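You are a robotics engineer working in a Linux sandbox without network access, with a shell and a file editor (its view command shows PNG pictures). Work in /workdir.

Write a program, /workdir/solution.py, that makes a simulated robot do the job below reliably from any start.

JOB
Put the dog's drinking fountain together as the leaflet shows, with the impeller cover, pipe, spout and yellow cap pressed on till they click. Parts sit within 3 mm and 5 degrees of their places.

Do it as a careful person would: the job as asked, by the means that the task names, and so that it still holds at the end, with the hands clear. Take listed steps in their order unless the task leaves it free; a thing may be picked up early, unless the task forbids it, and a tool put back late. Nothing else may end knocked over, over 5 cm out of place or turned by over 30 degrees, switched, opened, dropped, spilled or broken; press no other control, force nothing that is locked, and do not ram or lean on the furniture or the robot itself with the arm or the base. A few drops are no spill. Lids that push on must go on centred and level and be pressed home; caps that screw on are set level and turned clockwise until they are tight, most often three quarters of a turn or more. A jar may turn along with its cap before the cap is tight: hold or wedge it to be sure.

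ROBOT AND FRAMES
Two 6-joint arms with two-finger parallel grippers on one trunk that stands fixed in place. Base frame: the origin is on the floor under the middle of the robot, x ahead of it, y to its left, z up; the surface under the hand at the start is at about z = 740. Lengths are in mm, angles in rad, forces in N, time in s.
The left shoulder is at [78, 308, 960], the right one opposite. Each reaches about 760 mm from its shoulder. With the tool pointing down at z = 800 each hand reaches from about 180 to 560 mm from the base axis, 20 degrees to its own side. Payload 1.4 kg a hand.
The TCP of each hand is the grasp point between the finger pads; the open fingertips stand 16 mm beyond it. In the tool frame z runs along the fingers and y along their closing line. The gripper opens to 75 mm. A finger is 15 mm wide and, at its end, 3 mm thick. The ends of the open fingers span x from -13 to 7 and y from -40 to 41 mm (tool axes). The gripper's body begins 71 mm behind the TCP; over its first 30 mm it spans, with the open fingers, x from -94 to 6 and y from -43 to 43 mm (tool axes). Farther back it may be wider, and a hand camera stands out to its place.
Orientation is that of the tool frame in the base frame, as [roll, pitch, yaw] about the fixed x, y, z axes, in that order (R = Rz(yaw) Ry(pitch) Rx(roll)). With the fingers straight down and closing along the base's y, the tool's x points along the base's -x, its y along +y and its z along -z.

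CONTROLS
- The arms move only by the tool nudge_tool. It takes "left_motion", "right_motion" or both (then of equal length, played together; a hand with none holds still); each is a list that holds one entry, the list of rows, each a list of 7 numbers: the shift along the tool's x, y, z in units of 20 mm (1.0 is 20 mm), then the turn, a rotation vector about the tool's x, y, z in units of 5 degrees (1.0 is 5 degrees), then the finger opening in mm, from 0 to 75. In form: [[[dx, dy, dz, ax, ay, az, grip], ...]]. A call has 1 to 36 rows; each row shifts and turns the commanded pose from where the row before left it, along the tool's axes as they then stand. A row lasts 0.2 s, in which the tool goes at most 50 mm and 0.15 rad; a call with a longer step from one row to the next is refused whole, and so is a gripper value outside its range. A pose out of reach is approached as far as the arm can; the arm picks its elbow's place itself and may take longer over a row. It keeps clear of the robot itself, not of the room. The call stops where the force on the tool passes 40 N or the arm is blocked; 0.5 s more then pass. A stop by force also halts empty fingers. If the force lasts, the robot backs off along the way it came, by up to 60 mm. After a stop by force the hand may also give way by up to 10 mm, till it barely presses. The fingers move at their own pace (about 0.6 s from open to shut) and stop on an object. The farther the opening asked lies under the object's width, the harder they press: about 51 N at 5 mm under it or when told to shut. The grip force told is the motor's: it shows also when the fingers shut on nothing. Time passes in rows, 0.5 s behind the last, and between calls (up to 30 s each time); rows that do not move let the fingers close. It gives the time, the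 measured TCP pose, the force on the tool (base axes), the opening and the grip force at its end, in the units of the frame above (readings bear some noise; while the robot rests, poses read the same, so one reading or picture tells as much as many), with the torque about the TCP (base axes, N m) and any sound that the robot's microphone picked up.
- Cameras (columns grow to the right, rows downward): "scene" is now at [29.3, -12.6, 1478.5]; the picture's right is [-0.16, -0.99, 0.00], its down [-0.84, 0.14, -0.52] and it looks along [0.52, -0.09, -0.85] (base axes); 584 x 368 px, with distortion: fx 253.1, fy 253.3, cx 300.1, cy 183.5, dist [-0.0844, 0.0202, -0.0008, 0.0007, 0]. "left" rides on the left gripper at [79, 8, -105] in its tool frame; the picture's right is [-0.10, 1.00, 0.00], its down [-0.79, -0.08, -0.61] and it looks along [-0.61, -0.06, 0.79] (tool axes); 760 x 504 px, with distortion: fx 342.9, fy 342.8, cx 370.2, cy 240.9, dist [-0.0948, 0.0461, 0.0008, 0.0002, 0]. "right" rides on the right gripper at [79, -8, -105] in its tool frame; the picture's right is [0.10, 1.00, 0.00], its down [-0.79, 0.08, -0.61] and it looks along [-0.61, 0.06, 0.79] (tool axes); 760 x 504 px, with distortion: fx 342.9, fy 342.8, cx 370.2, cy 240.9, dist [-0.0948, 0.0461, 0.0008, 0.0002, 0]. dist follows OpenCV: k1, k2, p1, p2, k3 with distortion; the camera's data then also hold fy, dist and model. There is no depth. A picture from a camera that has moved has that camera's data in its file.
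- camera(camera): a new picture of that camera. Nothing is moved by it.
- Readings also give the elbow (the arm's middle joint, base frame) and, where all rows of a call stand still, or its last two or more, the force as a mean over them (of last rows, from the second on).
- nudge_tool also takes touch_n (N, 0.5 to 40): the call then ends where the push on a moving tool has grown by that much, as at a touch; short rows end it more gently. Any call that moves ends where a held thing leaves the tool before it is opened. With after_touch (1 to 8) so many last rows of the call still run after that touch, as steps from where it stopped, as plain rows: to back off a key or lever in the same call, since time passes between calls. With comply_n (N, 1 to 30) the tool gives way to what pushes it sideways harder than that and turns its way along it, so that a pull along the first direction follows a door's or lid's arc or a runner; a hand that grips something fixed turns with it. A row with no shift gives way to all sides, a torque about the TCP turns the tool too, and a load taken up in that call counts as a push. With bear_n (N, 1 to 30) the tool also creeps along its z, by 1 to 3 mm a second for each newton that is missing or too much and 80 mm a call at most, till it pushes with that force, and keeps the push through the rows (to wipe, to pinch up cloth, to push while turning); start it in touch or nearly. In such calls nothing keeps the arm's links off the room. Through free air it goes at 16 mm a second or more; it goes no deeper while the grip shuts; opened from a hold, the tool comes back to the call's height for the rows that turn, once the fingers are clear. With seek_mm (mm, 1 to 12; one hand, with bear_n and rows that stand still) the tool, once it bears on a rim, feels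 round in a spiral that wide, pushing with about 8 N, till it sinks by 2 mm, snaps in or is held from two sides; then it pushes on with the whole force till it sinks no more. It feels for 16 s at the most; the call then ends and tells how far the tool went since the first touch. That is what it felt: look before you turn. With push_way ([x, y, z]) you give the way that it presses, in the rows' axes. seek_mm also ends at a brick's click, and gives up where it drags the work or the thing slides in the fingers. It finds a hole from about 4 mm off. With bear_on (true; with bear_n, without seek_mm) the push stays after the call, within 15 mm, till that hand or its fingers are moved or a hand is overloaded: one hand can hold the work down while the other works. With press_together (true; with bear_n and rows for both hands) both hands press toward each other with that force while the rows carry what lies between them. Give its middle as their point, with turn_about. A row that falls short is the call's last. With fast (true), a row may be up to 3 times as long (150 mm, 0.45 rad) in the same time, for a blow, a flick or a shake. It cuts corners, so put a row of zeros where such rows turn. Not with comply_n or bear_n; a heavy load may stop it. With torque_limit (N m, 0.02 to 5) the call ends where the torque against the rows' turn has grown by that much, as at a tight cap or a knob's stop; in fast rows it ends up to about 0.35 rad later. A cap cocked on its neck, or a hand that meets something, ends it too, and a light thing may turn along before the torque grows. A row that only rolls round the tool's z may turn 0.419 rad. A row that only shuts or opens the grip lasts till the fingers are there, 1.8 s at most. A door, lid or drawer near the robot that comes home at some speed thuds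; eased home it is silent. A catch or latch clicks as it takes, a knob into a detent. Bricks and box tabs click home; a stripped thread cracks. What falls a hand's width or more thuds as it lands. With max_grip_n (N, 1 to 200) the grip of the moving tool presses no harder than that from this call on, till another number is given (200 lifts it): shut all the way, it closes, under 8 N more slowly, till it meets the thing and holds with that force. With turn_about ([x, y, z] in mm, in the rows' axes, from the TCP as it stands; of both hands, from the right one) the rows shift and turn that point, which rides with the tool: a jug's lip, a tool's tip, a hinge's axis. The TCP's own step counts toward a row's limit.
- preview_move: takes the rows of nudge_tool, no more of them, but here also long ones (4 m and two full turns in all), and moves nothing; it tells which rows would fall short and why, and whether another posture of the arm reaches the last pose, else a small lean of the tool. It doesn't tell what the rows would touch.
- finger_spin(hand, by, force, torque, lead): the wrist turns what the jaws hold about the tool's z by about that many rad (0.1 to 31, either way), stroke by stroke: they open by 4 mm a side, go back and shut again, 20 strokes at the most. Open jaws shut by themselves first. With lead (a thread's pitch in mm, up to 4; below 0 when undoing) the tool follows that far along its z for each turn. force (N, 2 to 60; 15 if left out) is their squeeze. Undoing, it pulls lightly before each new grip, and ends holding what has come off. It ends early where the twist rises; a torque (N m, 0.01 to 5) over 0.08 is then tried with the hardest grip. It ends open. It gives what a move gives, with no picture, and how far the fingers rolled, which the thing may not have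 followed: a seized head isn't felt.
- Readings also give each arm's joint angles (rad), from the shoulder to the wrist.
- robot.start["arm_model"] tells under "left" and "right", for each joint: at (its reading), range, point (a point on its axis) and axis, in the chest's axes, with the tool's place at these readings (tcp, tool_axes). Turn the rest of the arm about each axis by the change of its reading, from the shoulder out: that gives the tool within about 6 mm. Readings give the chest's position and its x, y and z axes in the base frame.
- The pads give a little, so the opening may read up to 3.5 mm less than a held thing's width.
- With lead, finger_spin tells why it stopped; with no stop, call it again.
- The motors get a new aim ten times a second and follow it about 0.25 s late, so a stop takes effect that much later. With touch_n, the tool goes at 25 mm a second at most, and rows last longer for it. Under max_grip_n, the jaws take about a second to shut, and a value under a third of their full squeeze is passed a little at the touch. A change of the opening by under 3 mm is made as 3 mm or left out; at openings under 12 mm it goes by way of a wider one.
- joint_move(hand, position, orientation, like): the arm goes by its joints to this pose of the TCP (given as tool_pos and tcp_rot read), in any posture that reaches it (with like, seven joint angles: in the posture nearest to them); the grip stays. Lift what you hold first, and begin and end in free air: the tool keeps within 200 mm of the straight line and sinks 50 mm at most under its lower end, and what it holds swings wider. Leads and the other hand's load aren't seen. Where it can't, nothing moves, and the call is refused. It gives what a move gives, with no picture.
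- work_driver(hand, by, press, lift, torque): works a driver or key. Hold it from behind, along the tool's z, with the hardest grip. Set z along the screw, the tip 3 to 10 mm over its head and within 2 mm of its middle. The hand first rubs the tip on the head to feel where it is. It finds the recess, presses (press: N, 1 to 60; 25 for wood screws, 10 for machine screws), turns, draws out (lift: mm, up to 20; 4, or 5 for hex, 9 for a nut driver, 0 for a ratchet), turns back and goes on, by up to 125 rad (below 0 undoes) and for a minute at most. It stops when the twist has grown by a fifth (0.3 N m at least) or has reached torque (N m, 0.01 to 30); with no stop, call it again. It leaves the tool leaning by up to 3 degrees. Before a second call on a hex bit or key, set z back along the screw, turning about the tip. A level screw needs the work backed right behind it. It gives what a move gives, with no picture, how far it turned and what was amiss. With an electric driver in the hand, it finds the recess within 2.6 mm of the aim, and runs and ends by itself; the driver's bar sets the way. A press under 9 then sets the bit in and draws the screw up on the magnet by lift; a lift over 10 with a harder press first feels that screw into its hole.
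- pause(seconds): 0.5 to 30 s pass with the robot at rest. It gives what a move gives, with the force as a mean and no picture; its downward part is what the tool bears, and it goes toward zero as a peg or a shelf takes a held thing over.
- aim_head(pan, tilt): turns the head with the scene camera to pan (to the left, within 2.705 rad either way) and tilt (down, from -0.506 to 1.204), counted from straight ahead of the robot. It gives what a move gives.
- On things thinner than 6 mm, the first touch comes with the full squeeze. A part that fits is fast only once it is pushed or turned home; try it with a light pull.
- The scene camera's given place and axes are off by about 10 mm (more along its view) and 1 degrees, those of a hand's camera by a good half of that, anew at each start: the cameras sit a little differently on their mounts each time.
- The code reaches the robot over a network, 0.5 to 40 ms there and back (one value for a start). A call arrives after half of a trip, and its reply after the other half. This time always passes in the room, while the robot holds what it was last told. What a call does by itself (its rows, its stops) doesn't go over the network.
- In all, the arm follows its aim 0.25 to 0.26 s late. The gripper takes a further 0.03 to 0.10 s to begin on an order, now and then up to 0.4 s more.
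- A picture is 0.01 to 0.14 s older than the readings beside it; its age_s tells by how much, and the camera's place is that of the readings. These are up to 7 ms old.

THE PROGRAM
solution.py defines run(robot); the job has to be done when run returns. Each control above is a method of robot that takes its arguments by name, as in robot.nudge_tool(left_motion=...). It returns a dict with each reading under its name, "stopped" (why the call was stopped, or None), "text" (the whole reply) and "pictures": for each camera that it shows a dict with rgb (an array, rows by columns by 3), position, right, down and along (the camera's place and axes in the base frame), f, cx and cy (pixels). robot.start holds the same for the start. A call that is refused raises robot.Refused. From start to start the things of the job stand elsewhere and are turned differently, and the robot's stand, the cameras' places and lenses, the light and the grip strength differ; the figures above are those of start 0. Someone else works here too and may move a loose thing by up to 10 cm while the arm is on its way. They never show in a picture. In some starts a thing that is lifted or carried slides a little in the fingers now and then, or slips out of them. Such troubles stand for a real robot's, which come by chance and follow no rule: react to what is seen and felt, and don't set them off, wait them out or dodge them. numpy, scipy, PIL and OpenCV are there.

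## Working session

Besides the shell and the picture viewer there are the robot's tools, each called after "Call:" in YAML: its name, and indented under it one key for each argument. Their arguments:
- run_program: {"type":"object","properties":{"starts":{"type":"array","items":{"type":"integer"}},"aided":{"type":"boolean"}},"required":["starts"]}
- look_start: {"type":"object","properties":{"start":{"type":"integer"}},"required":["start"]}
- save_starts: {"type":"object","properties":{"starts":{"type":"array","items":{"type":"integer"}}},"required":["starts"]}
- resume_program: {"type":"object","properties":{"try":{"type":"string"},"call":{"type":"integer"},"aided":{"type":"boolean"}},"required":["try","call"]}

Start 0 reads:
time_s: 0.0
left_tool_pos: [286.3, 427.8, 990.0]
left_tcp_rot: [3.121, -0.002, -3.135]
left_ft_force: [0.2, 0.6, 0.3]
left_wrist_torque: [0.05, 0.01, 0.03]
left_width: 75.0
left_finger_force: 0.1
left_joint angles: [-0.431, 0.096, 0.0, 1.684, 1.353, 1.59, -0.424]
left_elbow: [100.9, 319.1, 1223.2]
right_tool_pos: [312.0, -241.8, 985.5]
right_tcp_rot: [3.135, 0.003, -3.141]
right_ft_force: [0.3, -0.9, 0.0]
right_wrist_torque: [-0.03, 0.03, 0.01]
right_width: 75.0
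right_finger_force: 0.1
right_joint angles: [0.19, 0.108, 0.0, 1.689, 1.34, 1.564, 0.19]
right_elbow: [108.0, -291.1, 1221.9]
chest position: [0.1, -0.0, 959.9]
chest axes: [[1.0, 0.0004, 0.0], [-0.0004, 1.0, 0.0], [0.0, 0.0, 1.0]]
head pan, tilt: [-0.166, 1.019]
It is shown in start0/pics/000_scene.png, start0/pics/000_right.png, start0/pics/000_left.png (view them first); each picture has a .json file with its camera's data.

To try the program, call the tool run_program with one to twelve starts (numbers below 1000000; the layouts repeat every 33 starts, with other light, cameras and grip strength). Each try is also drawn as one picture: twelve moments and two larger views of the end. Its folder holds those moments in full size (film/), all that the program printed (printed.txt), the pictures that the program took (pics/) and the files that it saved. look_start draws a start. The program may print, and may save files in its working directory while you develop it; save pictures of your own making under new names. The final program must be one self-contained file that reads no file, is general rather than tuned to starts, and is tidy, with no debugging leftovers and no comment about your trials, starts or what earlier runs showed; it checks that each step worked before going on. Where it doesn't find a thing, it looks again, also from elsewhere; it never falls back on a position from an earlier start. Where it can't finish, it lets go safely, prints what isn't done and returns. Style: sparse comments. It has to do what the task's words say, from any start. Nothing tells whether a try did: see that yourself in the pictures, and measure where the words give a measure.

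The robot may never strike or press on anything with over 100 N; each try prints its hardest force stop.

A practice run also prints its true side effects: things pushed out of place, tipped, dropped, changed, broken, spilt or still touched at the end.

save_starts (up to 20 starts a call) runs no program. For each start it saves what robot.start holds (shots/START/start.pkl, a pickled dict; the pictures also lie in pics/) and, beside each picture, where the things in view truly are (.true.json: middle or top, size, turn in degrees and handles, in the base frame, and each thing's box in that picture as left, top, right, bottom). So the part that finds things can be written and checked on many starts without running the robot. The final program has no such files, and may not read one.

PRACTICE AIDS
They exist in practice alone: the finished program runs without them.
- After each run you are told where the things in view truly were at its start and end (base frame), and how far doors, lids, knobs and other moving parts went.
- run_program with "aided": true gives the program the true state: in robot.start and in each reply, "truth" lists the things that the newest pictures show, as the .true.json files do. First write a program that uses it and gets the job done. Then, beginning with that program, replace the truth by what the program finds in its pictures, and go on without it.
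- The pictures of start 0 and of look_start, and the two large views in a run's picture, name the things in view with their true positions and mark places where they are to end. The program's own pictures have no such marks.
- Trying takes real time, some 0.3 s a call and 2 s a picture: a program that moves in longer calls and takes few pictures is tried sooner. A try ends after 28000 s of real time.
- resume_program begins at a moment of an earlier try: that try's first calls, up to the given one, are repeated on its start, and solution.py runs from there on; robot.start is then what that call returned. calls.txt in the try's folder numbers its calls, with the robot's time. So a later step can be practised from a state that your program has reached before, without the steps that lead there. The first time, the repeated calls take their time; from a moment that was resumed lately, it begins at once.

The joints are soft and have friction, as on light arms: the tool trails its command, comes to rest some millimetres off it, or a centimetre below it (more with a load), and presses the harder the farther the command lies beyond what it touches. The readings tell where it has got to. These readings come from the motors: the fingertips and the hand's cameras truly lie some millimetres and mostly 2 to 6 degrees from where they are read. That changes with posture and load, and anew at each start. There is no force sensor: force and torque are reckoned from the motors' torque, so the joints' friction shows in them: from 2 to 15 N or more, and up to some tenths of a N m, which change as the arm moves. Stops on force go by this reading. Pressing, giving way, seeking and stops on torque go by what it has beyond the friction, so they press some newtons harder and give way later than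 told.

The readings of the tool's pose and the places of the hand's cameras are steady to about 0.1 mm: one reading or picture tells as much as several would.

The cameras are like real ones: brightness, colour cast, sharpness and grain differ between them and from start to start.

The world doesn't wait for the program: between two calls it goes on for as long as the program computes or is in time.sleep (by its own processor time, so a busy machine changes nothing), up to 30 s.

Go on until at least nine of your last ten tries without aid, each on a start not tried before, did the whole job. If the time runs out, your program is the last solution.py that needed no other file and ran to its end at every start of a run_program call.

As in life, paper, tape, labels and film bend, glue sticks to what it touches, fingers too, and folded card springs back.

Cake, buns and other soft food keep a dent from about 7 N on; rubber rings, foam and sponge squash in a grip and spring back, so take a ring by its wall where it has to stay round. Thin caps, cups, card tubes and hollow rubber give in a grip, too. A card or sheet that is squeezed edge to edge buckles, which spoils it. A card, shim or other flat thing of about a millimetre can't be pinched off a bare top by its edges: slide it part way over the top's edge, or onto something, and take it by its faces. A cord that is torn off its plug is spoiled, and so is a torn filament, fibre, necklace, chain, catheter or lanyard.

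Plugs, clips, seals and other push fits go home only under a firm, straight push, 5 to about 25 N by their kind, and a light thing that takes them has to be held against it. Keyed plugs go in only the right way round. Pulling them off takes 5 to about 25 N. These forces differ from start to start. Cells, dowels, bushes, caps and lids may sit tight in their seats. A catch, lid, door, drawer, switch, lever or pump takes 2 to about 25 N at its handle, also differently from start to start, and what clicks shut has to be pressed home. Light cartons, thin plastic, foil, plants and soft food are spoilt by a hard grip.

```bash
cd /workdir; ls -laR . | head -50; cat start0/pics/*.json; nproc; python3 -c "import cv2, scipy, numpy; print(cv2.__version__, scipy.__version__, numpy.__version__)"
```

```text
.:
total 16
drwxr-xr-x  4 agent agent 4096 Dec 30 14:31 .
drwxr-xr-x 22 root  root  4096 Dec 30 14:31 ..
drwxr-xr-x  2 agent agent 4096 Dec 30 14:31 pics
drwxr-xr-x  3 agent agent 4096 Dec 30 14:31 start0

./pics:
total 8
drwxr-xr-x 2 agent agent 4096 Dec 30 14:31 .
drwxr-xr-x 4 agent agent 4096 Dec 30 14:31 ..

./start0:
total 12
drwxr-xr-x 3 agent agent 4096 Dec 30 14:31 .
drwxr-xr-x 4 agent agent 4096 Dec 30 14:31 ..
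drwxr-xr-x 2 agent agent 4096 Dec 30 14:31 pics

./start0/pics:
total 1332
drwxr-xr-x 2 agent agent   4096 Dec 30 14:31 .
drwxr-xr-x 3 agent agent   4096 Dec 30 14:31 ..
-rw-r--r-- 1 agent agent    273 Jan  1  1970 000_left.json
-rw-r--r-- 1 agent agent 465345 Jan  1  1970 000_left.png
-rw-r--r-- 1 agent agent    274 Jan  1  1970 000_right.json
-rw-r--r-- 1 agent agent 523887 Jan  1  1970 000_right.png
-rw-r--r-- 1 agent agent    274 Jan  1  1970 000_scene.json
-rw-r--r-- 1 agent agent 349820 Jan  1  1970 000_scene.png
{"position": [207.9, 431.9, 1094.6], "right": [0.0891, 0.9959, 0.021], "down": [0.7887, -0.0834, 0.609], "along": [0.6082, -0.0377, -0.7929], "f": 342.9, "cx": 370.2, "cy": 240.9, "fy": 342.8, "dist": [-0.0948, 0.0461, 0.0008, 0.0002, 0], "model": "radial", "age_s": 0.013}{"position": [232.6, -249.6, 1091.1], "right": [-0.0989, 0.9951, 0.0079], "down": [0.7854, 0.0732, 0.6147], "along": [0.6111, 0.067, -0.7888], "f": 342.9, "cx": 370.2, "cy": 240.9, "fy": 342.8, "dist": [-0.0948, 0.0461, 0.0008, 0.0002, 0], "model": "radial", "age_s": 0.044}{"position": [29.3, -12.6, 1478.5], "right": [-0.1647, -0.9863, 0.0], "down": [-0.8404, 0.1404, -0.5235], "along": [0.5163, -0.0862, -0.852], "f": 253.1, "cx": 300.1, "cy": 183.5, "fy": 253.3, "dist": [-0.0844, 0.0202, -0.0008, 0.0007, 0], "model": "radial", "age_s": 0.042}2
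4.12.0 1.16.1 2.3.5
```

View /workdir/start0/pics/000_scene.png

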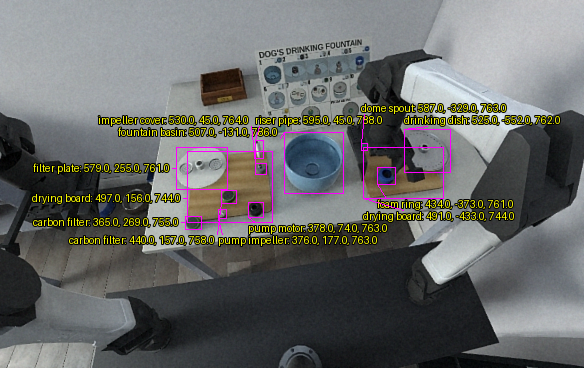

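View /workdir/start0/pics/000_right.png

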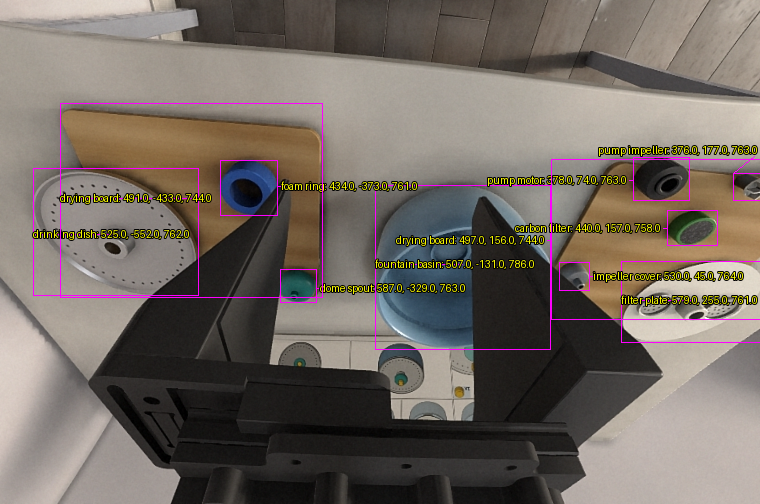

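View /workdir/start0/pics/000_left.png

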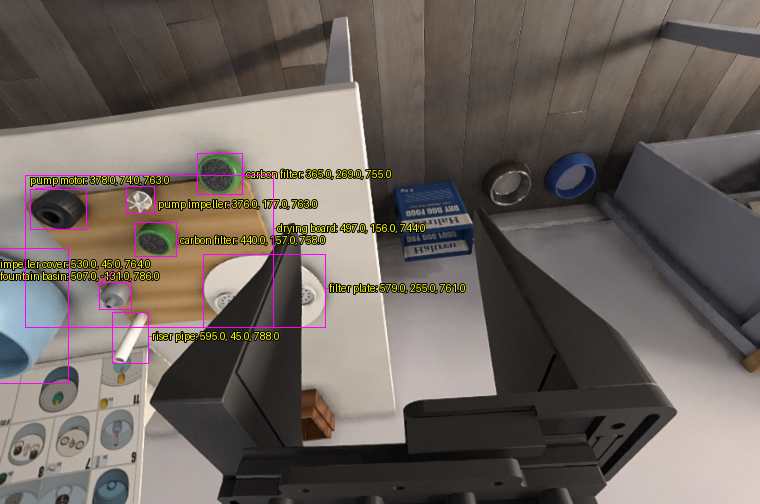

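Call:
save_starts:
  starts: [0,1,2,3,4,5,6,7,8,9,10,11,12,13,14,15,16,17,18,19]

```text
shots/0: start.pkl, pics/000_scene.true.json, pics/000_right.true.json, pics/000_left.true.json
shots/1: start.pkl, pics/000_scene.true.json, pics/000_right.true.json, pics/000_left.true.json
shots/2: start.pkl, pics/000_scene.true.json, pics/000_right.true.json, pics/000_left.true.json
shots/3: start.pkl, pics/000_scene.true.json, pics/000_right.true.json, pics/000_left.true.json
shots/4: start.pkl, pics/000_scene.true.json, pics/000_right.true.json, pics/000_left.true.json
shots/5: start.pkl, pics/000_scene.true.json, pics/000_right.true.json, pics/000_left.true.json
shots/6: start.pkl, pics/000_scene.true.json, pics/000_right.true.json, pics/000_left.true.json
shots/7: start.pkl, pics/000_scene.true.json, pics/000_right.true.json, pics/000_left.true.json
shots/8: start.pkl, pics/000_scene.true.json, pics/000_right.true.json, pics/000_left.true.json
shots/9: start.pkl, pics/000_scene.true.json, pics/000_right.true.json, pics/000_left.true.json
shots/10: start.pkl, pics/000_scene.true.json, pics/000_right.true.json, pics/000_left.true.json
shots/11: start.pkl, pics/000_scene.true.json, pics/000_right.true.json, pics/000_left.true.json
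shots/12: start.pkl, pics/000_scene.true.json, pics/000_right.true.json, pics/000_left.true.json
shots/13: start.pkl, pics/000_scene.true.json, pics/000_right.true.json, pics/000_left.true.json
shots/14: start.pkl, pics/000_scene.true.json, pics/000_right.true.json, pics/000_left.true.json
shots/15: start.pkl, pics/000_scene.true.json, pics/000_right.true.json, pics/000_left.true.json
shots/16: start.pkl, pics/000_scene.true.json, pics/000_right.true.json, pics/000_left.true.json
shots/17: start.pkl, pics/000_scene.true.json, pics/000_right.true.json, pics/000_left.true.json
shots/18: start.pkl, pics/000_scene.true.json, pics/000_right.true.json, pics/000_left.true.json
shots/19: start.pkl, pics/000_scene.true.json, pics/000_right.true.json, pics/000_left.true.json
```

Call:
look_start:
  start: 1

```text
time_s: 0.0
left_tool_pos: [312.5, 122.0, 985.3]
left_tcp_rot: [3.135, 0.007, 3.14]
left_ft_force: [0.5, -1.0, 0.6]
left_wrist_torque: [-0.03, 0.04, -0.01]
left_width: 75.1
left_finger_force: 0.1
left_joint angles: [0.546, 0.281, 0.0, 1.48, 1.377, 1.58, 0.545]
left_elbow: [140.2, 252.0, 1214.0]
right_tool_pos: [310.2, -129.0, 1014.4]
right_tcp_rot: [3.124, 0.016, -3.142]
right_ft_force: [0.6, -0.2, 0.2]
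right_wrist_torque: [0.0, 0.01, 0.02]
right_width: 75.1
right_finger_force: 0.0
right_joint angles: [0.524, 0.251, 0.0, 1.401, 1.464, 1.564, 0.522]
right_elbow: [134.0, -256.9, 1216.0]
chest position: [0.1, 0.0, 959.9]
chest axes: [[1.0, 0.0, 0.0], [0.0, 1.0, 0.0], [0.0, 0.0, 1.0]]
head pan, tilt: [0.002, 0.993]
pictures: runs/002_start1/pics/000_scene.png, runs/002_start1/pics/000_right.png, runs/002_start1/pics/000_left.png
```

```bash
cd /workdir; ls shots/0 shots/0/pics; cat shots/0/pics/000_scene.true.json; echo; python3 -c "
import pickle
s=pickle.load(open('shots/0/start.pkl','rb'))
for k,v in s.items():
    if k=='pictures':
        for c,p in v.items(): print(c,{a:(b if a!='rgb' else b.shape) for a,b in p.items()})
    else: print(k,repr(v))
"
```

```text
shots/0:
pics
start.pkl

shots/0/pics:
000_left.json
000_left.png
000_left.true.json
000_right.json
000_right.png
000_right.true.json
000_scene.json
000_scene.png
000_scene.true.json
{"time_s": 0.0, "things": [{"name": "fountain basin", "centre": [507.0, -131.0, 786.0], "size": [192.0, 192.0, 92.0], "yaw": 164.0, "tilt": 0, "foot_top_z": [740.0, 832.0], "box": [284, 132, 343, 193]}, {"name": "pump motor", "centre": [378.0, 74.0, 763.0], "size": [42.0, 42.0, 28.0], "yaw": 5.0, "tilt": 0, "foot_top_z": [749.0, 777.0], "box": [248, 202, 263, 217]}, {"name": "pump impeller", "centre": [376.0, 177.0, 763.0], "size": [22.0, 22.0, 29.0], "yaw": 167.0, "tilt": 0, "foot_top_z": [749.0, 778.0], "box": [218, 209, 226, 218]}, {"name": "foam ring", "centre": [434.0, -373.0, 761.0], "size": [56.0, 56.0, 24.0], "yaw": -26.0, "tilt": 0, "foot_top_z": [749.0, 773.0], "box": [377, 167, 395, 184]}, {"name": "filter plate", "centre": [579.0, 255.0, 761.0], "size": [178.0, 178.0, 24.0], "yaw": -89.0, "tilt": 0, "foot_top_z": [749.0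, 773.0], "box": [176, 147, 227, 189]}, {"name": "carbon filter", "centre": [365.0, 269.0, 755.0], "size": [42.0, 42.0, 18.0], "yaw": -129.0, "tilt": 21, "foot_top_z": [736.0, 774.0], "box": [185, 216, 201, 229]}, {"name": "carbon filter", "centre": [440.0, 157.0, 758.0], "size": [42.0, 42.0, 18.0], "yaw": -91.0, "tilt": 0, "foot_top_z": [749.0, 767.0], "box": [221, 190, 236, 203]}, {"name": "drinking dish", "centre": [525.0, -552.0, 762.0], "size": [194.0, 194.0, 26.0], "yaw": -17.0, "tilt": 0, "foot_top_z": [749.0, 775.0], "box": [404, 129, 450, 172]}, {"name": "impeller cover", "centre": [530.0, 45.0, 764.0], "size": [34.0, 34.0, 31.0], "yaw": -91.0, "tilt": 0, "foot_top_z": [749.0, 780.0], "box": [255, 163, 266, 174]}, {"name": "riser pipe", "centre": [595.0, 45.0, 788.0], "size": [18.0, 17.0, 77.0], "yaw": -91.0, "tilt": 0, "foot_top_z": [749.0, 826.0], "box": [255, 140, 263, 158]}, {"name": "dome spout", "centre": [587.0, -329.0, 763.0], "size": [52.0, 52.0, 28.0], "yaw": -91.0, "tilt": 0, "foot_top_z": [749.0, 777.0], "box": [361, 143, 367, 150]}, {"name": "drying board", "centre": [491.0, -433.0, 744.0], "size": [270.0, 250.0, 9.0], "yaw": -91.0, "tilt": 0, "foot_top_z": [740.0, 749.0], "box": [363, 147, 443, 198]}, {"name": "drying board", "centre": [497.0, 156.0, 744.0], "size": [270.0, 250.0, 9.0], "yaw": -91.0, "tilt": 0, "foot_top_z": [740.0, 749.0], "box": [187, 151, 272, 222]}]}
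stopped None
text 'time_s: 0.0\nleft_tool_pos: [286.3, 427.8, 990.0]\nleft_tcp_rot: [3.121, -0.002, -3.135]\nleft_ft_force: [0.2, 0.6, 0.3]\nleft_wrist_torque: [0.05, 0.01, 0.03]\nleft_width: 75.0\nleft_finger_force: 0.1\nleft_joint angles: [-0.431, 0.096, 0.0, 1.684, 1.353, 1.59, -0.424]\nleft_elbow: [100.9, 319.1, 1223.2]\nright_tool_pos: [312.0, -241.8, 985.5]\nright_tcp_rot: [3.135, 0.003, -3.141]\nright_ft_force: [0.3, -0.9, 0.0]\nright_wrist_torque: [-0.03, 0.03, 0.01]\nright_width: 75.0\nright_finger_force: 0.1\nright_joint angles: [0.19, 0.108, 0.0, 1.689, 1.34, 1.564, 0.19]\nright_elbow: [108.0, -291.1, 1221.9]\nchest position: [0.1, -0.0, 959.9]\nchest axes: [[1.0, 0.0004, 0.0], [-0.0004, 1.0, 0.0], [0.0, 0.0, 1.0]]\nhead pan, tilt: [-0.166, 1.019]'
time_s 0.0
left_tool_pos [286.3, 427.8, 990.0]
left_tcp_rot [3.121, -0.002, -3.135]
left_ft_force [0.2, 0.6, 0.3]
left_wrist_torque [0.05, 0.01, 0.03]
left_width 75.0
left_finger_force 0.1
left_joint angles [-0.431, 0.096, 0.0, 1.684, 1.353, 1.59, -0.424]
left_elbow [100.9, 319.1, 1223.2]
right_tool_pos [312.0, -241.8, 985.5]
right_tcp_rot [3.135, 0.003, -3.141]
right_ft_force [0.3, -0.9, 0.0]
right_wrist_torque [-0.03, 0.03, 0.01]
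right_width 75.0
right_finger_force 0.1
right_joint angles [0.19, 0.108, 0.0, 1.689, 1.34, 1.564, 0.19]
right_elbow [108.0, -291.1, 1221.9]
chest position [0.1, -0.0, 959.9]
chest axes [[1.0, 0.0004, 0.0], [-0.0004, 1.0, 0.0], [0.0, 0.0, 1.0]]
head pan, tilt [-0.166, 1.019]
scene {'position': array([  29.3,  -12.6, 1478.5]), 'right': array([-0.1647, -0.9863,  0.    ]), 'down': array([-0.8404,  0.1404, -0.5235]), 'along': array([ 0.5163, -0.0862, -0.852 ]), 'f': 253.1, 'cx': 300.1, 'cy': 183.5, 'fy': 253.3, 'dist': array([-0.0844,  0.0202, -0.0008,  0.0007,  0.    ]), 'model': 'radial', 'age_s': 0.042, 'rgb': (368, 584, 3)}
right {'position': array([ 232.6, -249.6, 1091.1]), 'right': array([-0.0989,  0.9951,  0.0079]), 'down': array([0.7854, 0.0732, 0.6147]), 'along': array([ 0.6111,  0.067 , -0.7888]), 'f': 342.9, 'cx': 370.2, 'cy': 240.9, 'fy': 342.8, 'dist': array([-0.0948,  0.0461,  0.0008,  0.0002,  0.    ]), 'model': 'radial', 'age_s': 0.044, 'rgb': (504, 760, 3)}
left {'position': array([ 207.9,  431.9, 1094.6]), 'right': array([0.0891, 0.9959, 0.021 ]), 'down': array([ 0.7887, -0.0834,  0.609 ]), 'along': array([ 0.6082, -0.0377, -0.7929]), 'f': 342.9, 'cx': 370.2, 'cy': 240.9, 'fy': 342.8, 'dist': array([-0.0948,  0.0461,  0.0008,  0.0002,  0.    ]), 'model': 'radial', 'age_s': 0.013, 'rgb': (504, 760, 3)}
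arm_model {'left': {'at': [-0.4311, 0.09687, 0.0, 1.68442, 1.35315, 1.58999, -0.42377], 'range': [[-2.58309, 3.01942], [-1.53589, 2.05949], [0.0, 0.0], [0.03491, 3.05433], [-1.53589, 1.53589], [0.03491, 3.10669], [-2.05949, 2.05949]], 'point': [[60.0, 300.0, -40.9], [78.2, 308.3, 0.0], [78.2, 308.3, 0.0], [101.4, 319.0, 262.8], [330.4, 424.3, 270.2], [366.8, 441.1, 196.5], [330.8, 425.3, 161.0]], 'axis': [[0.0, 0.0, -1.0], [-0.4178, 0.9085, 0.0], [0.0, 0.0, 0.0], [-0.4178, 0.9085, 0.0], [-0.4178, 0.9085, 0.0], [0.9085, 0.4178, 0.0071], [0.0015, -0.0203, 0.9998]], 'slides': [False, False, False, False, False, False, False], 'tcp': [286.6, 427.6, 30.0], 'tool_axes': [[-1.0, -0.0073, 0.0014], [-0.0073, 0.9998, 0.0203], [-0.0015, 0.0203, -0.9998]]}, 'right': {'at': [0.19076, 0.10769, 0.0, 1.68965, 1.34024, 1.56434, 0.19042], 'range': [[-2.58309, 3.01942], [-1.53589, 2.05949], [0.0, 0.0], [0.03491, 3.05433], [-1.53589, 1.53589], [0.03491, 3.10669], [-2.05949, 2.05949]], 'point': [[60.0, -300.0, -40.9], [79.6, -296.2, 0.0], [79.6, -296.2, 0.0], [107.5, -290.8, 262.5], [355.1, -243.0, 265.9], [394.2, -235.5, 192.1], [355.5, -242.7, 156.6]], 'axis': [[0.0, 0.0, 1.0], [-0.1895, 0.9819, 0.0], [0.0, 0.0, 0.0], [-0.1895, 0.9819, 0.0], [-0.1895, 0.9819, 0.0], [-0.9819, -0.1895, -0.004], [0.0028, 0.0071, -1.0]], 'slides': [False, False, False, False, False, False, False], 'tcp': [311.9, -241.8, 25.5], 'tool_axes': [[-1.0, -0.0002, -0.0028], [-0.0002, 1.0, 0.0071], [0.0028, 0.0071, -1.0]]}}
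```

View /workdir/runs/002_start1/pics/000_scene.png

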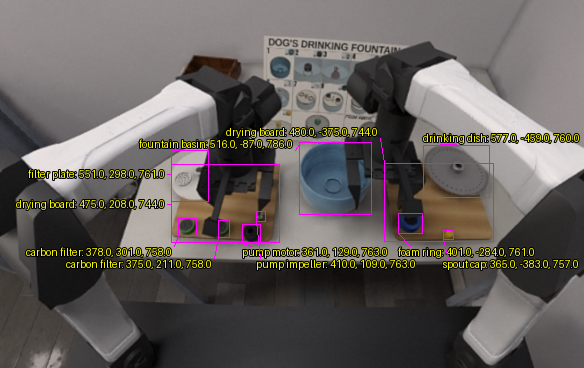

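Call:
save_starts:
  starts: [20,21,22,23,24,25,26,27,28,29,30,31,32]

```text
shots/20: start.pkl, pics/000_scene.true.json, pics/000_right.true.json, pics/000_left.true.json
shots/21: start.pkl, pics/000_scene.true.json, pics/000_right.true.json, pics/000_left.true.json
shots/22: start.pkl, pics/000_scene.true.json, pics/000_right.true.json, pics/000_left.true.json
shots/23: start.pkl, pics/000_scene.true.json, pics/000_right.true.json, pics/000_left.true.json
shots/24: start.pkl, pics/000_scene.true.json, pics/000_right.true.json, pics/000_left.true.json
shots/25: start.pkl, pics/000_scene.true.json, pics/000_right.true.json, pics/000_left.true.json
shots/26: start.pkl, pics/000_scene.true.json, pics/000_right.true.json, pics/000_left.true.json
shots/27: start.pkl, pics/000_scene.true.json, pics/000_right.true.json, pics/000_left.true.json
shots/28: start.pkl, pics/000_scene.true.json, pics/000_right.true.json, pics/000_left.true.json
shots/29: start.pkl, pics/000_scene.true.json, pics/000_right.true.json, pics/000_left.true.json
shots/30: start.pkl, pics/000_scene.true.json, pics/000_right.true.json, pics/000_left.true.json
shots/31: start.pkl, pics/000_scene.true.json, pics/000_right.true.json, pics/000_left.true.json
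shots/32: start.pkl, pics/000_scene.true.json, pics/000_right.true.json, pics/000_left.true.json
```

```bash
cd /workdir; mkdir -p dev out; cat > dev/layouts.py <<'E'
import json,glob,pickle,numpy as np
from PIL import Image
for s in range(33):
    try: st=pickle.load(open(f'shots/{s}/start.pkl','rb'))
    except Exception: continue
    th={}
    for c in ['scene','left','right']:
        for t in json.load(open(f'shots/{s}/pics/000_{c}.true.json'))['things']:
            th[(t['name'],tuple(t['centre']))]=t
    print('START',s,st['left_tool_pos'],st['right_tool_pos'],st['chest position'],st['head pan, tilt'])
    for k in sorted(th):
        t=th[k]; print('   ',t['name'],t['centre'],t['size'],t['yaw'],t['tilt'],{a:b for a,b in t.items() if a not in('name','centre','size','yaw','tilt','box','foot_top_z')})
E
python3 dev/layouts.py | head -150
```

```text
START 0 [286.3, 427.8, 990.0] [312.0, -241.8, 985.5] [0.1, -0.0, 959.9] [-0.166, 1.019]
    carbon filter [365.0, 269.0, 755.0] [42.0, 42.0, 18.0] -129.0 21 {}
    carbon filter [440.0, 157.0, 758.0] [42.0, 42.0, 18.0] -91.0 0 {}
    dome spout [587.0, -329.0, 763.0] [52.0, 52.0, 28.0] -91.0 0 {}
    drinking dish [525.0, -552.0, 762.0] [194.0, 194.0, 26.0] -17.0 0 {}
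    drying board [491.0, -433.0, 744.0] [270.0, 250.0, 9.0] -91.0 0 {}
    drying board [497.0, 156.0, 744.0] [270.0, 250.0, 9.0] -91.0 0 {}
    filter plate [579.0, 255.0, 761.0] [178.0, 178.0, 24.0] -89.0 0 {}
    foam ring [434.0, -373.0, 761.0] [56.0, 56.0, 24.0] -26.0 0 {}
    fountain basin [507.0, -131.0, 786.0] [192.0, 192.0, 92.0] 164.0 0 {}
    impeller cover [530.0, 45.0, 764.0] [34.0, 34.0, 31.0] -91.0 0 {}
    pump impeller [376.0, 177.0, 763.0] [22.0, 22.0, 29.0] 167.0 0 {}
    pump motor [378.0, 74.0, 763.0] [42.0, 42.0, 28.0] 5.0 0 {}
    riser pipe [595.0, 45.0, 788.0] [18.0, 17.0, 77.0] -91.0 0 {}
START 1 [312.5, 122.0, 985.3] [310.2, -129.0, 1014.4] [0.1, 0.0, 959.9] [0.002, 0.993]
    carbon filter [375.0, 211.0, 758.0] [42.0, 42.0, 18.0] -92.0 0 {}
    carbon filter [378.0, 301.0, 758.0] [42.0, 42.0, 18.0] -92.0 0 {}
    dome spout [612.0, -291.0, 761.0] [52.0, 52.0, 28.0] 68.0 17 {}
    drinking dish [577.0, -459.0, 760.0] [194.0, 194.0, 26.0] -96.0 4 {}
    drying board [475.0, 208.0, 744.0] [270.0, 250.0, 9.0] -92.0 0 {}
    drying board [480.0, -375.0, 744.0] [270.0, 250.0, 9.0] -89.0 0 {}
    filter plate [551.0, 298.0, 761.0] [178.0, 178.0, 24.0] -67.0 0 {}
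    foam ring [401.0, -284.0, 761.0] [56.0, 56.0, 24.0] 149.0 0 {}
    fountain basin [516.0, -87.0, 786.0] [192.0, 192.0, 92.0] 70.0 0 {}
    impeller cover [521.0, 98.0, 764.0] [34.0, 34.0, 31.0] -178.0 0 {}
    pump impeller [410.0, 109.0, 763.0] [22.0, 22.0, 29.0] -91.0 0 {}
    pump motor [361.0, 129.0, 763.0] [42.0, 42.0, 28.0] -172.0 0 {}
    riser pipe [571.0, 95.0, 788.0] [18.0, 17.0, 77.0] -92.0 0 {}
    spout cap [365.0, -383.0, 757.0] [22.0, 22.0, 16.0] -60.0 0 {}
START 2 [274.6, 445.4, 1026.4] [306.9, -137.9, 987.7] [0.1, 0.0, 960.0] [-0.274, 1.169]
    carbon filter [356.0, 301.0, 758.0] [42.0, 42.0, 18.0] -5.0 0 {}
    carbon filter [373.0, 190.0, 758.0] [42.0, 42.0, 18.0] -123.0 0 {}
    dome spout [493.0, -303.0, 763.0] [52.0, 52.0, 28.0] 114.0 0 {}
    drinking dish [509.0, -502.0, 762.0] [194.0, 194.0, 26.0] 31.0 0 {}
    drying board [439.0, 200.0, 744.0] [270.0, 250.0, 9.0] -90.0 0 {}
    drying board [469.0, -408.0, 744.0] [270.0, 250.0, 9.0] -92.0 0 {}
    filter plate [539.0, 301.0, 761.0] [178.0, 178.0, 24.0] -25.0 0 {}
    foam ring [337.0, -289.0, 759.0] [56.0, 56.0, 24.0] 82.0 15 {}
    fountain basin [405.0, -82.0, 786.0] [192.0, 192.0, 92.0] 24.0 0 {}
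    impeller cover [549.0, 139.0, 764.0] [34.0, 34.0, 31.0] 66.0 0 {}
    pump impeller [460.0, 105.0, 763.0] [22.0, 22.0, 29.0] 9.0 0 {}
    pump motor [329.0, 115.0, 763.0] [42.0, 42.0, 28.0] 140.0 0 {}
    riser pipe [539.0, 90.0, 788.0] [18.0, 17.0, 77.0] -90.0 0 {}
    spout cap [347.0, -405.0, 757.0] [22.0, 22.0, 16.0] -114.0 0 {}
START 3 [273.8, 444.0, 982.4] [288.7, -167.3, 985.5] [-0.1, 0.2, 960.0] [-0.115, 1.044]
    carbon filter [364.0, 339.0, 758.0] [42.0, 42.0, 18.0] 142.0 0 {}
    carbon filter [390.0, 245.0, 758.0] [42.0, 42.0, 18.0] -48.0 0 {}
    drinking dish [572.0, -474.0, 761.0] [194.0, 194.0, 26.0] 46.0 4 {}
    drying board [475.0, -402.0, 744.0] [270.0, 250.0, 9.0] -86.0 0 {}
    drying board [501.0, 227.0, 744.0] [270.0, 250.0, 9.0] -84.0 0 {}
    filter plate [570.0, 312.0, 761.0] [178.0, 178.0, 24.0] 32.0 0 {}
    foam ring [366.0, -430.0, 761.0] [56.0, 56.0, 24.0] -83.0 0 {}
    fountain basin [479.0, -80.0, 786.0] [192.0, 192.0, 92.0] 102.0 0 {}
    impeller cover [532.0, 134.0, 764.0] [34.0, 34.0, 31.0] -166.0 0 {}
    pump impeller [489.0, 115.0, 763.0] [22.0, 22.0, 29.0] -84.0 0 {}
    pump motor [376.0, 112.0, 760.0] [42.0, 42.0, 28.0] 144.0 20 {}
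    riser pipe [613.0, 129.0, 788.0] [18.0, 17.0, 77.0] -84.0 0 {}
    spout cap [461.0, -303.0, 757.0] [22.0, 22.0, 16.0] -122.0 0 {}
START 4 [317.2, 234.6, 985.3] [269.4, -39.6, 985.8] [-0.1, -0.0, 959.9] [0.084, 0.981]
    carbon filter [312.0, 346.0, 755.0] [42.0, 42.0, 18.0] -177.0 19 {}
    carbon filter [344.0, 439.0, 758.0] [42.0, 42.0, 18.0] 79.0 0 {}
    dome spout [533.0, -229.0, 763.0] [52.0, 52.0, 28.0] -96.0 0 {}
    drinking dish [393.0, -406.0, 762.0] [194.0, 194.0, 26.0] 172.0 0 {}
    drying board [428.0, -324.0, 744.0] [270.0, 250.0, 9.0] -96.0 0 {}
    drying board [447.0, 314.0, 744.0] [270.0, 250.0, 9.0] -92.0 0 {}
    filter plate [528.0, 409.0, 761.0] [178.0, 178.0, 24.0] -151.0 0 {}
    foam ring [339.0, -200.0, 761.0] [56.0, 56.0, 24.0] 141.0 0 {}
    fountain basin [486.0, 32.0, 786.0] [192.0, 192.0, 92.0] -176.0 0 {}
    impeller cover [500.0, 230.0, 764.0] [34.0, 34.0, 31.0] -141.0 0 {}
    pump impeller [404.0, 224.0, 763.0] [22.0, 22.0, 29.0] 63.0 0 {}
    pump motor [323.0, 217.0, 763.0] [42.0, 42.0, 28.0] 109.0 0 {}
    riser pipe [544.0, 202.0, 788.0] [18.0, 17.0, 77.0] -92.0 0 {}
    spout cap [511.0, -137.0, 748.0] [22.0, 22.0, 16.0] -77.0 0 {}
START 5 [278.2, 442.1, 1006.0] [300.5, -145.2, 984.4] [0.2, 0.2, 960.0] [-0.101, 1.065]
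    carbon filter [321.0, 151.0, 756.0] [42.0, 42.0, 18.0] -139.0 23 {}
    carbon filter [343.0, 334.0, 758.0] [42.0, 42.0, 18.0] 74.0 0 {}
    drinking dish [524.0, -487.0, 760.0] [194.0, 194.0, 26.0] -159.0 4 {}
    drying board [425.0, -394.0, 744.0] [270.0, 250.0, 9.0] -92.0 0 {}
    drying board [456.0, 206.0, 744.0] [270.0, 250.0, 9.0] -92.0 0 {}
    filter plate [515.0, 294.0, 761.0] [178.0, 178.0, 24.0] -151.0 0 {}
    foam ring [342.0, -250.0, 759.0] [56.0, 56.0, 24.0] 74.0 17 {}
    fountain basin [502.0, -106.0, 786.0] [192.0, 192.0, 92.0] -88.0 0 {}
    impeller cover [499.0, 101.0, 764.0] [34.0, 34.0, 31.0] 73.0 0 {}
    pump impeller [401.0, 123.0, 763.0] [22.0, 22.0, 29.0] -98.0 0 {}
    pump motor [338.0, 64.0, 760.0] [42.0, 42.0, 28.0] 27.0 19 {}
    riser pipe [551.0, 91.0, 788.0] [18.0, 17.0, 77.0] -92.0 0 {}
    spout cap [313.0, -415.0, 757.0] [22.0, 22.0, 16.0] -40.0 0 {}
START 6 [266.8, 458.0, 1015.7] [316.5, -110.7, 984.9] [-0.0, -0.1, 960.1] [-0.211, 1.098]
    carbon filter [403.0, 237.0, 758.0] [42.0, 42.0, 18.0] 9.0 0 {}
    carbon filter [418.0, 319.0, 758.0] [42.0, 42.0, 18.0] 173.0 0 {}
    dome spout [403.0, -372.0, 763.0] [52.0, 52.0, 28.0] 34.0 0 {}
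    drinking dish [593.0, -455.0, 760.0] [194.0, 194.0, 26.0] -73.0 4 {}
    drying board [504.0, -367.0, 744.0] [270.0, 250.0, 9.0] -85.0 0 {}
    drying board [511.0, 199.0, 744.0] [270.0, 250.0, 9.0] -93.0 0 {}
    filter plate [543.0, 237.0, 761.0] [178.0, 178.0, 24.0] -93.0 0 {}
    foam ring [417.0, -234.0, 760.0] [56.0, 56.0, 24.0] 177.0 18 {}
    fountain basin [487.0, -74.0, 786.0] [192.0, 192.0, 92.0] 173.0 0 {}
    impeller cover [554.0, 78.0, 764.0] [34.0, 34.0, 31.0] 10.0 0 {}
    pump impeller [501.0, 80.0, 763.0] [22.0, 22.0, 29.0] 117.0 0 {}
    pump motor [370.0, 84.0, 760.0] [42.0, 42.0, 28.0] -151.0 22 {}
    riser pipe [604.0, 83.0, 788.0] [18.0, 17.0, 77.0] -93.0 0 {}
    spout cap [532.0, -308.0, 757.0] [22.0, 22.0, 16.0] 126.0 0 {}
START 7 [264.1, 75.3, 985.7] [292.9, -161.6, 1019.8] [0.0, 0.2, 959.9] [-0.188, 1.096]
    carbon filter [299.0, 328.0, 757.0] [42.0, 42.0, 18.0] -143.0 26 {}
    carbon filter [336.0, 245.0, 758.0] [42.0, 42.0, 18.0] -96.0 0 {}
    dome spout [521.0, -261.0, 761.0] [52.0, 52.0, 28.0] -119.0 18 {}
    drinking dish [506.0, -421.0, 761.0] [194.0, 194.0, 26.0] 94.0 6 {}
    drying board [378.0, 187.0, 744.0] [270.0, 250.0, 9.0] -91.0 0 {}
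    drying board [389.0, -370.0, 744.0] [270.0, 250.0, 9.0] -90.0 0 {}
    filter plate [502.0, 255.0, 761.0] [178.0, 178.0, 24.0] -170.0 0 {}
    foam ring [370.0, -228.0, 760.0] [56.0, 56.0, 24.0] -151.0 17 {}
    fountain basin [440.0, -65.0, 786.0] [192.0, 192.0, 92.0] -91.0 0 {}
    impeller cover [410.0, 76.0, 764.0] [34.0, 34.0, 31.0] -91.0 0 {}
    leaflet [679.0, -85.0, 873.0] [420.0, 193.0, 265.0] -90.0 0 {}
    pump impeller [353.0, 90.0, 763.0] [22.0, 22.0, 29.0] 76.0 0 {}
    pump motor [319.0, 142.0, 763.0] [42.0, 42.0, 28.0] 0.0 0 {}
    riser pipe [475.0, 74.0, 788.0] [18.0, 17.0, 77.0] -91.0 0 {}
    spout cap [280.0, -333.0, 757.0] [22.0, 22.0, 16.0] 83.0 0 {}
START 8 [260.0, 81.5, 1009.5] [279.3, -182.2, 1020.1] [-0.0, 0.1, 960.2] [-0.105, 1.07]
    carbon filter [369.0, 236.0, 758.0] [42.0, 42.0, 18.0] -102.0 0 {}
    carbon filter [481.0, 148.0, 758.0] [42.0, 42.0, 18.0] 127.0 0 {}
    dome spout [533.0, -321.0, 763.0] [52.0, 52.0, 28.0] -90.0 0 {}
    drinking dish [512.0, -493.0, 762.0] [194.0, 194.0, 26.0] -82.0 0 {}
    drying board [439.0, -427.0, 744.0] [270.0, 250.0, 9.0] -90.0 0 {}
    drying board [467.0, 215.0, 744.0] [270.0, 250.0, 9.0] -102.0 0 {}
    filter plate [541.0, 286.0, 761.0] [178.0, 178.0, 24.0] 156.0 0 {}
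    foam ring [315.0, -399.0, 761.0] [56.0, 56.0, 24.0] -129.0 0 {}
    fountain basin [438.0, -145.0, 786.0] [192.0, 192.0, 92.0] -89.0 0 {}
    impeller cover [404.0, 141.0, 764.0] [34.0, 34.0, 31.0] 5.0 0 {}
    pump impeller [372.0, 98.0, 763.0] [22.0, 22.0, 29.0] -65.0 0 {}
    pump motor [309.0, 125.0, 760.0] [42.0, 42.0, 28.0] -38.0 20 {}
    riser pipe [542.0, 86.0, 788.0] [18.0, 17.0, 77.0] -102.0 0 {}
    spout cap [275.0, -300.0, 748.0] [22.0, 22.0, 16.0] -105.0 180 {}
START 9 [266.9, 62.9, 1019.0] [294.2, -263.9, 1015.5] [-0.1, 0.0, 960.0] [-0.18, 1.072]
    carbon filter [330.0, 217.0, 758.0] [42.0, 42.0, 18.0] -12.0 0 {}
    carbon filter [344.0, 155.0, 758.0] [42.0, 42.0, 18.0] -83.0 0 {}
    dome spout [406.0, -353.0, 763.0] [52.0, 52.0, 28.0] -129.0 0 {}
    drinking dish [551.0, -552.0, 760.0] [194.0, 194.0, 26.0] 133.0 5 {}
    drying board [443.0, 167.0, 744.0] [270.0, 250.0, 9.0] -83.0 0 {}
    drying board [450.0, -465.0, 744.0] [270.0, 250.0, 9.0] -93.0 0 {}
    filter plate [472.0, 292.0, 761.0] [178.0, 178.0, 24.0] -2.0 0 {}
    foam ring [364.0, -479.0, 761.0] [56.0, 56.0, 24.0] -128.0 0 {}
    fountain basin [404.0, -129.0, 786.0] [192.0, 192.0, 92.0] 169.0 0 {}
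    impeller cover [491.0, 62.0, 764.0] [34.0, 34.0, 31.0] -83.0 0 {}
    pump impeller [324.0, 371.0, 750.0] [22.0, 22.0, 29.0] -49.0 78 {}
    pump motor [321.0, 32.0, 759.0] [42.0, 42.0, 28.0] 23.0 20 {}
    riser pipe [555.0, 70.0, 788.0] [18.0, 17.0, 77.0] -83.0 0 {}
    spout cap [487.0, -378.0, 757.0] [22.0, 22.0, 16.0] 60.0 0 {}
START 10 [317.0, 103.0, 984.7] [289.4, -162.3, 1022.6] [-0.1, -0.2, 959.9] [-0.122, 1.009]
    carbon filter [366.0, 267.0, 758.0] [42.0, 42.0, 18.0] -172.0 0 {}Traceback (most recent call last):
  File "/workdir/dev/layouts.py", line 10, in <module>
    print('START',s,st['left_tool_pos'],st['right_tool_pos'],st['chest position'],st['head pan, tilt'])
    ~~~~~^^^^^^^^^^^^^^^^^^^^^^^^^^^^^^^^^^^^^^^^^^^^^^^^^^^^^^^^^^^^^^^^^^^^^^^^^^^^^^^^^^^^^^^^^^^^^^
BrokenPipeError: [Errno 32] Broken pipe
```

```bash
cd /workdir; cat > dev/layouts2.py <<'E'
import json,glob,pickle,numpy as np,collections
from PIL import Image
rows=collections.defaultdict(list)
for s in range(33):
    st=pickle.load(open(f'shots/{s}/start.pkl','rb'))
    th={}
    for c in ['scene','left','right']:
        for t in json.load(open(f'shots/{s}/pics/000_{c}.true.json'))['things']:
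            th[(t['name'],tuple(t['centre']))]=t
    for k in sorted(th):
        t=th[k]; rows[t['name']].append((s,t))
for n,l in rows.items():
    c=np.array([t['centre'] for s,t in l])
    print(n,len(l),'sizes',set(tuple(t['size']) for s,t in l),'min',c.min(0),'max',c.max(0))
    print('    tilted:',[(s,t['tilt'],t['centre'][2]) for s,t in l if t['tilt']>0 or t['foot_top_z'][0]<745 and n not in('drying board','fountain basin','leaflet')])
E
python3 dev/layouts2.py
python3 - <<'E'
from PIL import Image
for k in range(3):
    W=Image.new('RGB',(584*3,368*4))
    for i in range(12):
        s=k*12+i
        if s>32: break
        W.paste(Image.open(f'/workdir/shots/{s}/pics/000_scene.png'),((i%3)*584,(i//3)*368))
    W.save(f'/workdir/out/scenes{k}.png')
E
```

```text
carbon filter 66 sizes {(42.0, 42.0, 18.0)} min [251.  66. 755.] max [550. 439. 758.]
    tilted: [(0, 21, 755.0), (4, 19, 755.0), (5, 23, 756.0), (7, 26, 757.0), (13, 22, 756.0), (14, 25, 756.0), (15, 21, 755.0), (16, 23, 756.0), (19, 24, 756.0), (20, 19, 755.0), (21, 21, 755.0), (29, 26, 756.0)]
dome spout 31 sizes {(52.0, 52.0, 28.0)} min [ 296. -425.  760.] max [ 676. -181.  763.]
    tilted: [(1, 17, 761.0), (7, 18, 761.0), (14, 17, 761.0), (15, 15, 760.0), (26, 17, 761.0), (27, 15, 760.0), (31, 17, 761.0)]
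drinking dish 33 sizes {(194.0, 194.0, 26.0)} min [ 312. -566.  760.] max [ 614. -365.  762.]
    tilted: [(1, 4, 760.0), (3, 4, 761.0), (5, 4, 760.0), (6, 4, 760.0), (7, 6, 761.0), (9, 5, 760.0), (15, 4, 761.0), (18, 5, 761.0), (21, 5, 760.0), (22, 5, 760.0), (23, 4, 760.0), (25, 5, 760.0), (26, 5, 762.0), (28, 4, 760.0), (29, 4, 760.0), (31, 5, 760.0), (32, 5, 760.0)]
drying board 64 sizes {(270.0, 250.0, 9.0)} min [ 359. -470.  744.] max [539. 314. 744.]
    tilted: []
filter plate 33 sizes {(178.0, 178.0, 24.0)} min [426. 211. 761.] max [623. 409. 761.]
    tilted: [(19, 6, 761.0)]
foam ring 33 sizes {(56.0, 56.0, 24.0)} min [ 259. -479.  758.] max [ 451. -155.  761.]
    tilted: [(2, 15, 759.0), (5, 17, 759.0), (6, 18, 760.0), (7, 17, 760.0), (10, 17, 760.0), (11, 15, 759.0), (15, 14, 758.0), (20, 15, 759.0), (25, 6, 761.0), (28, 15, 759.0), (29, 18, 760.0), (32, 18, 760.0)]
fountain basin 33 sizes {(192.0, 192.0, 92.0)} min [ 359. -201.  786.] max [556.  32. 786.]
    tilted: []
impeller cover 33 sizes {(34.0, 34.0, 31.0)} min [332.  21. 760.] max [554. 259. 764.]
    tilted: [(12, 19, 760.0), (18, 20, 760.0), (31, 21, 760.0)]
pump impeller 33 sizes {(22.0, 22.0, 29.0)} min [299.  18. 750.] max [548. 371. 763.]
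    tilted: [(9, 78, 750.0)]
pump motor 33 sizes {(42.0, 42.0, 28.0)} min [267. -47. 759.] max [472. 217. 763.]
    tilted: [(3, 20, 760.0), (5, 19, 760.0), (6, 22, 760.0), (8, 20, 760.0), (9, 20, 759.0), (14, 21, 760.0), (15, 20, 760.0), (19, 20, 760.0), (24, 22, 760.0), (26, 19, 760.0), (27, 21, 760.0)]
riser pipe 33 sizes {(18.0, 17.0, 77.0)} min [475. -10. 788.] max [639. 207. 788.]
    tilted: []
spout cap 32 sizes {(22.0, 22.0, 16.0)} min [ 269. -488.  748.] max [ 565. -137.  757.]
    tilted: [(4, 0, 748.0), (8, 180, 748.0), (19, 90, 751.0)]
leaflet 9 sizes {(420.0, 193.0, 265.0)} min [ 655. -163.  873.] max [702.  24. 873.]
    tilted: []
```

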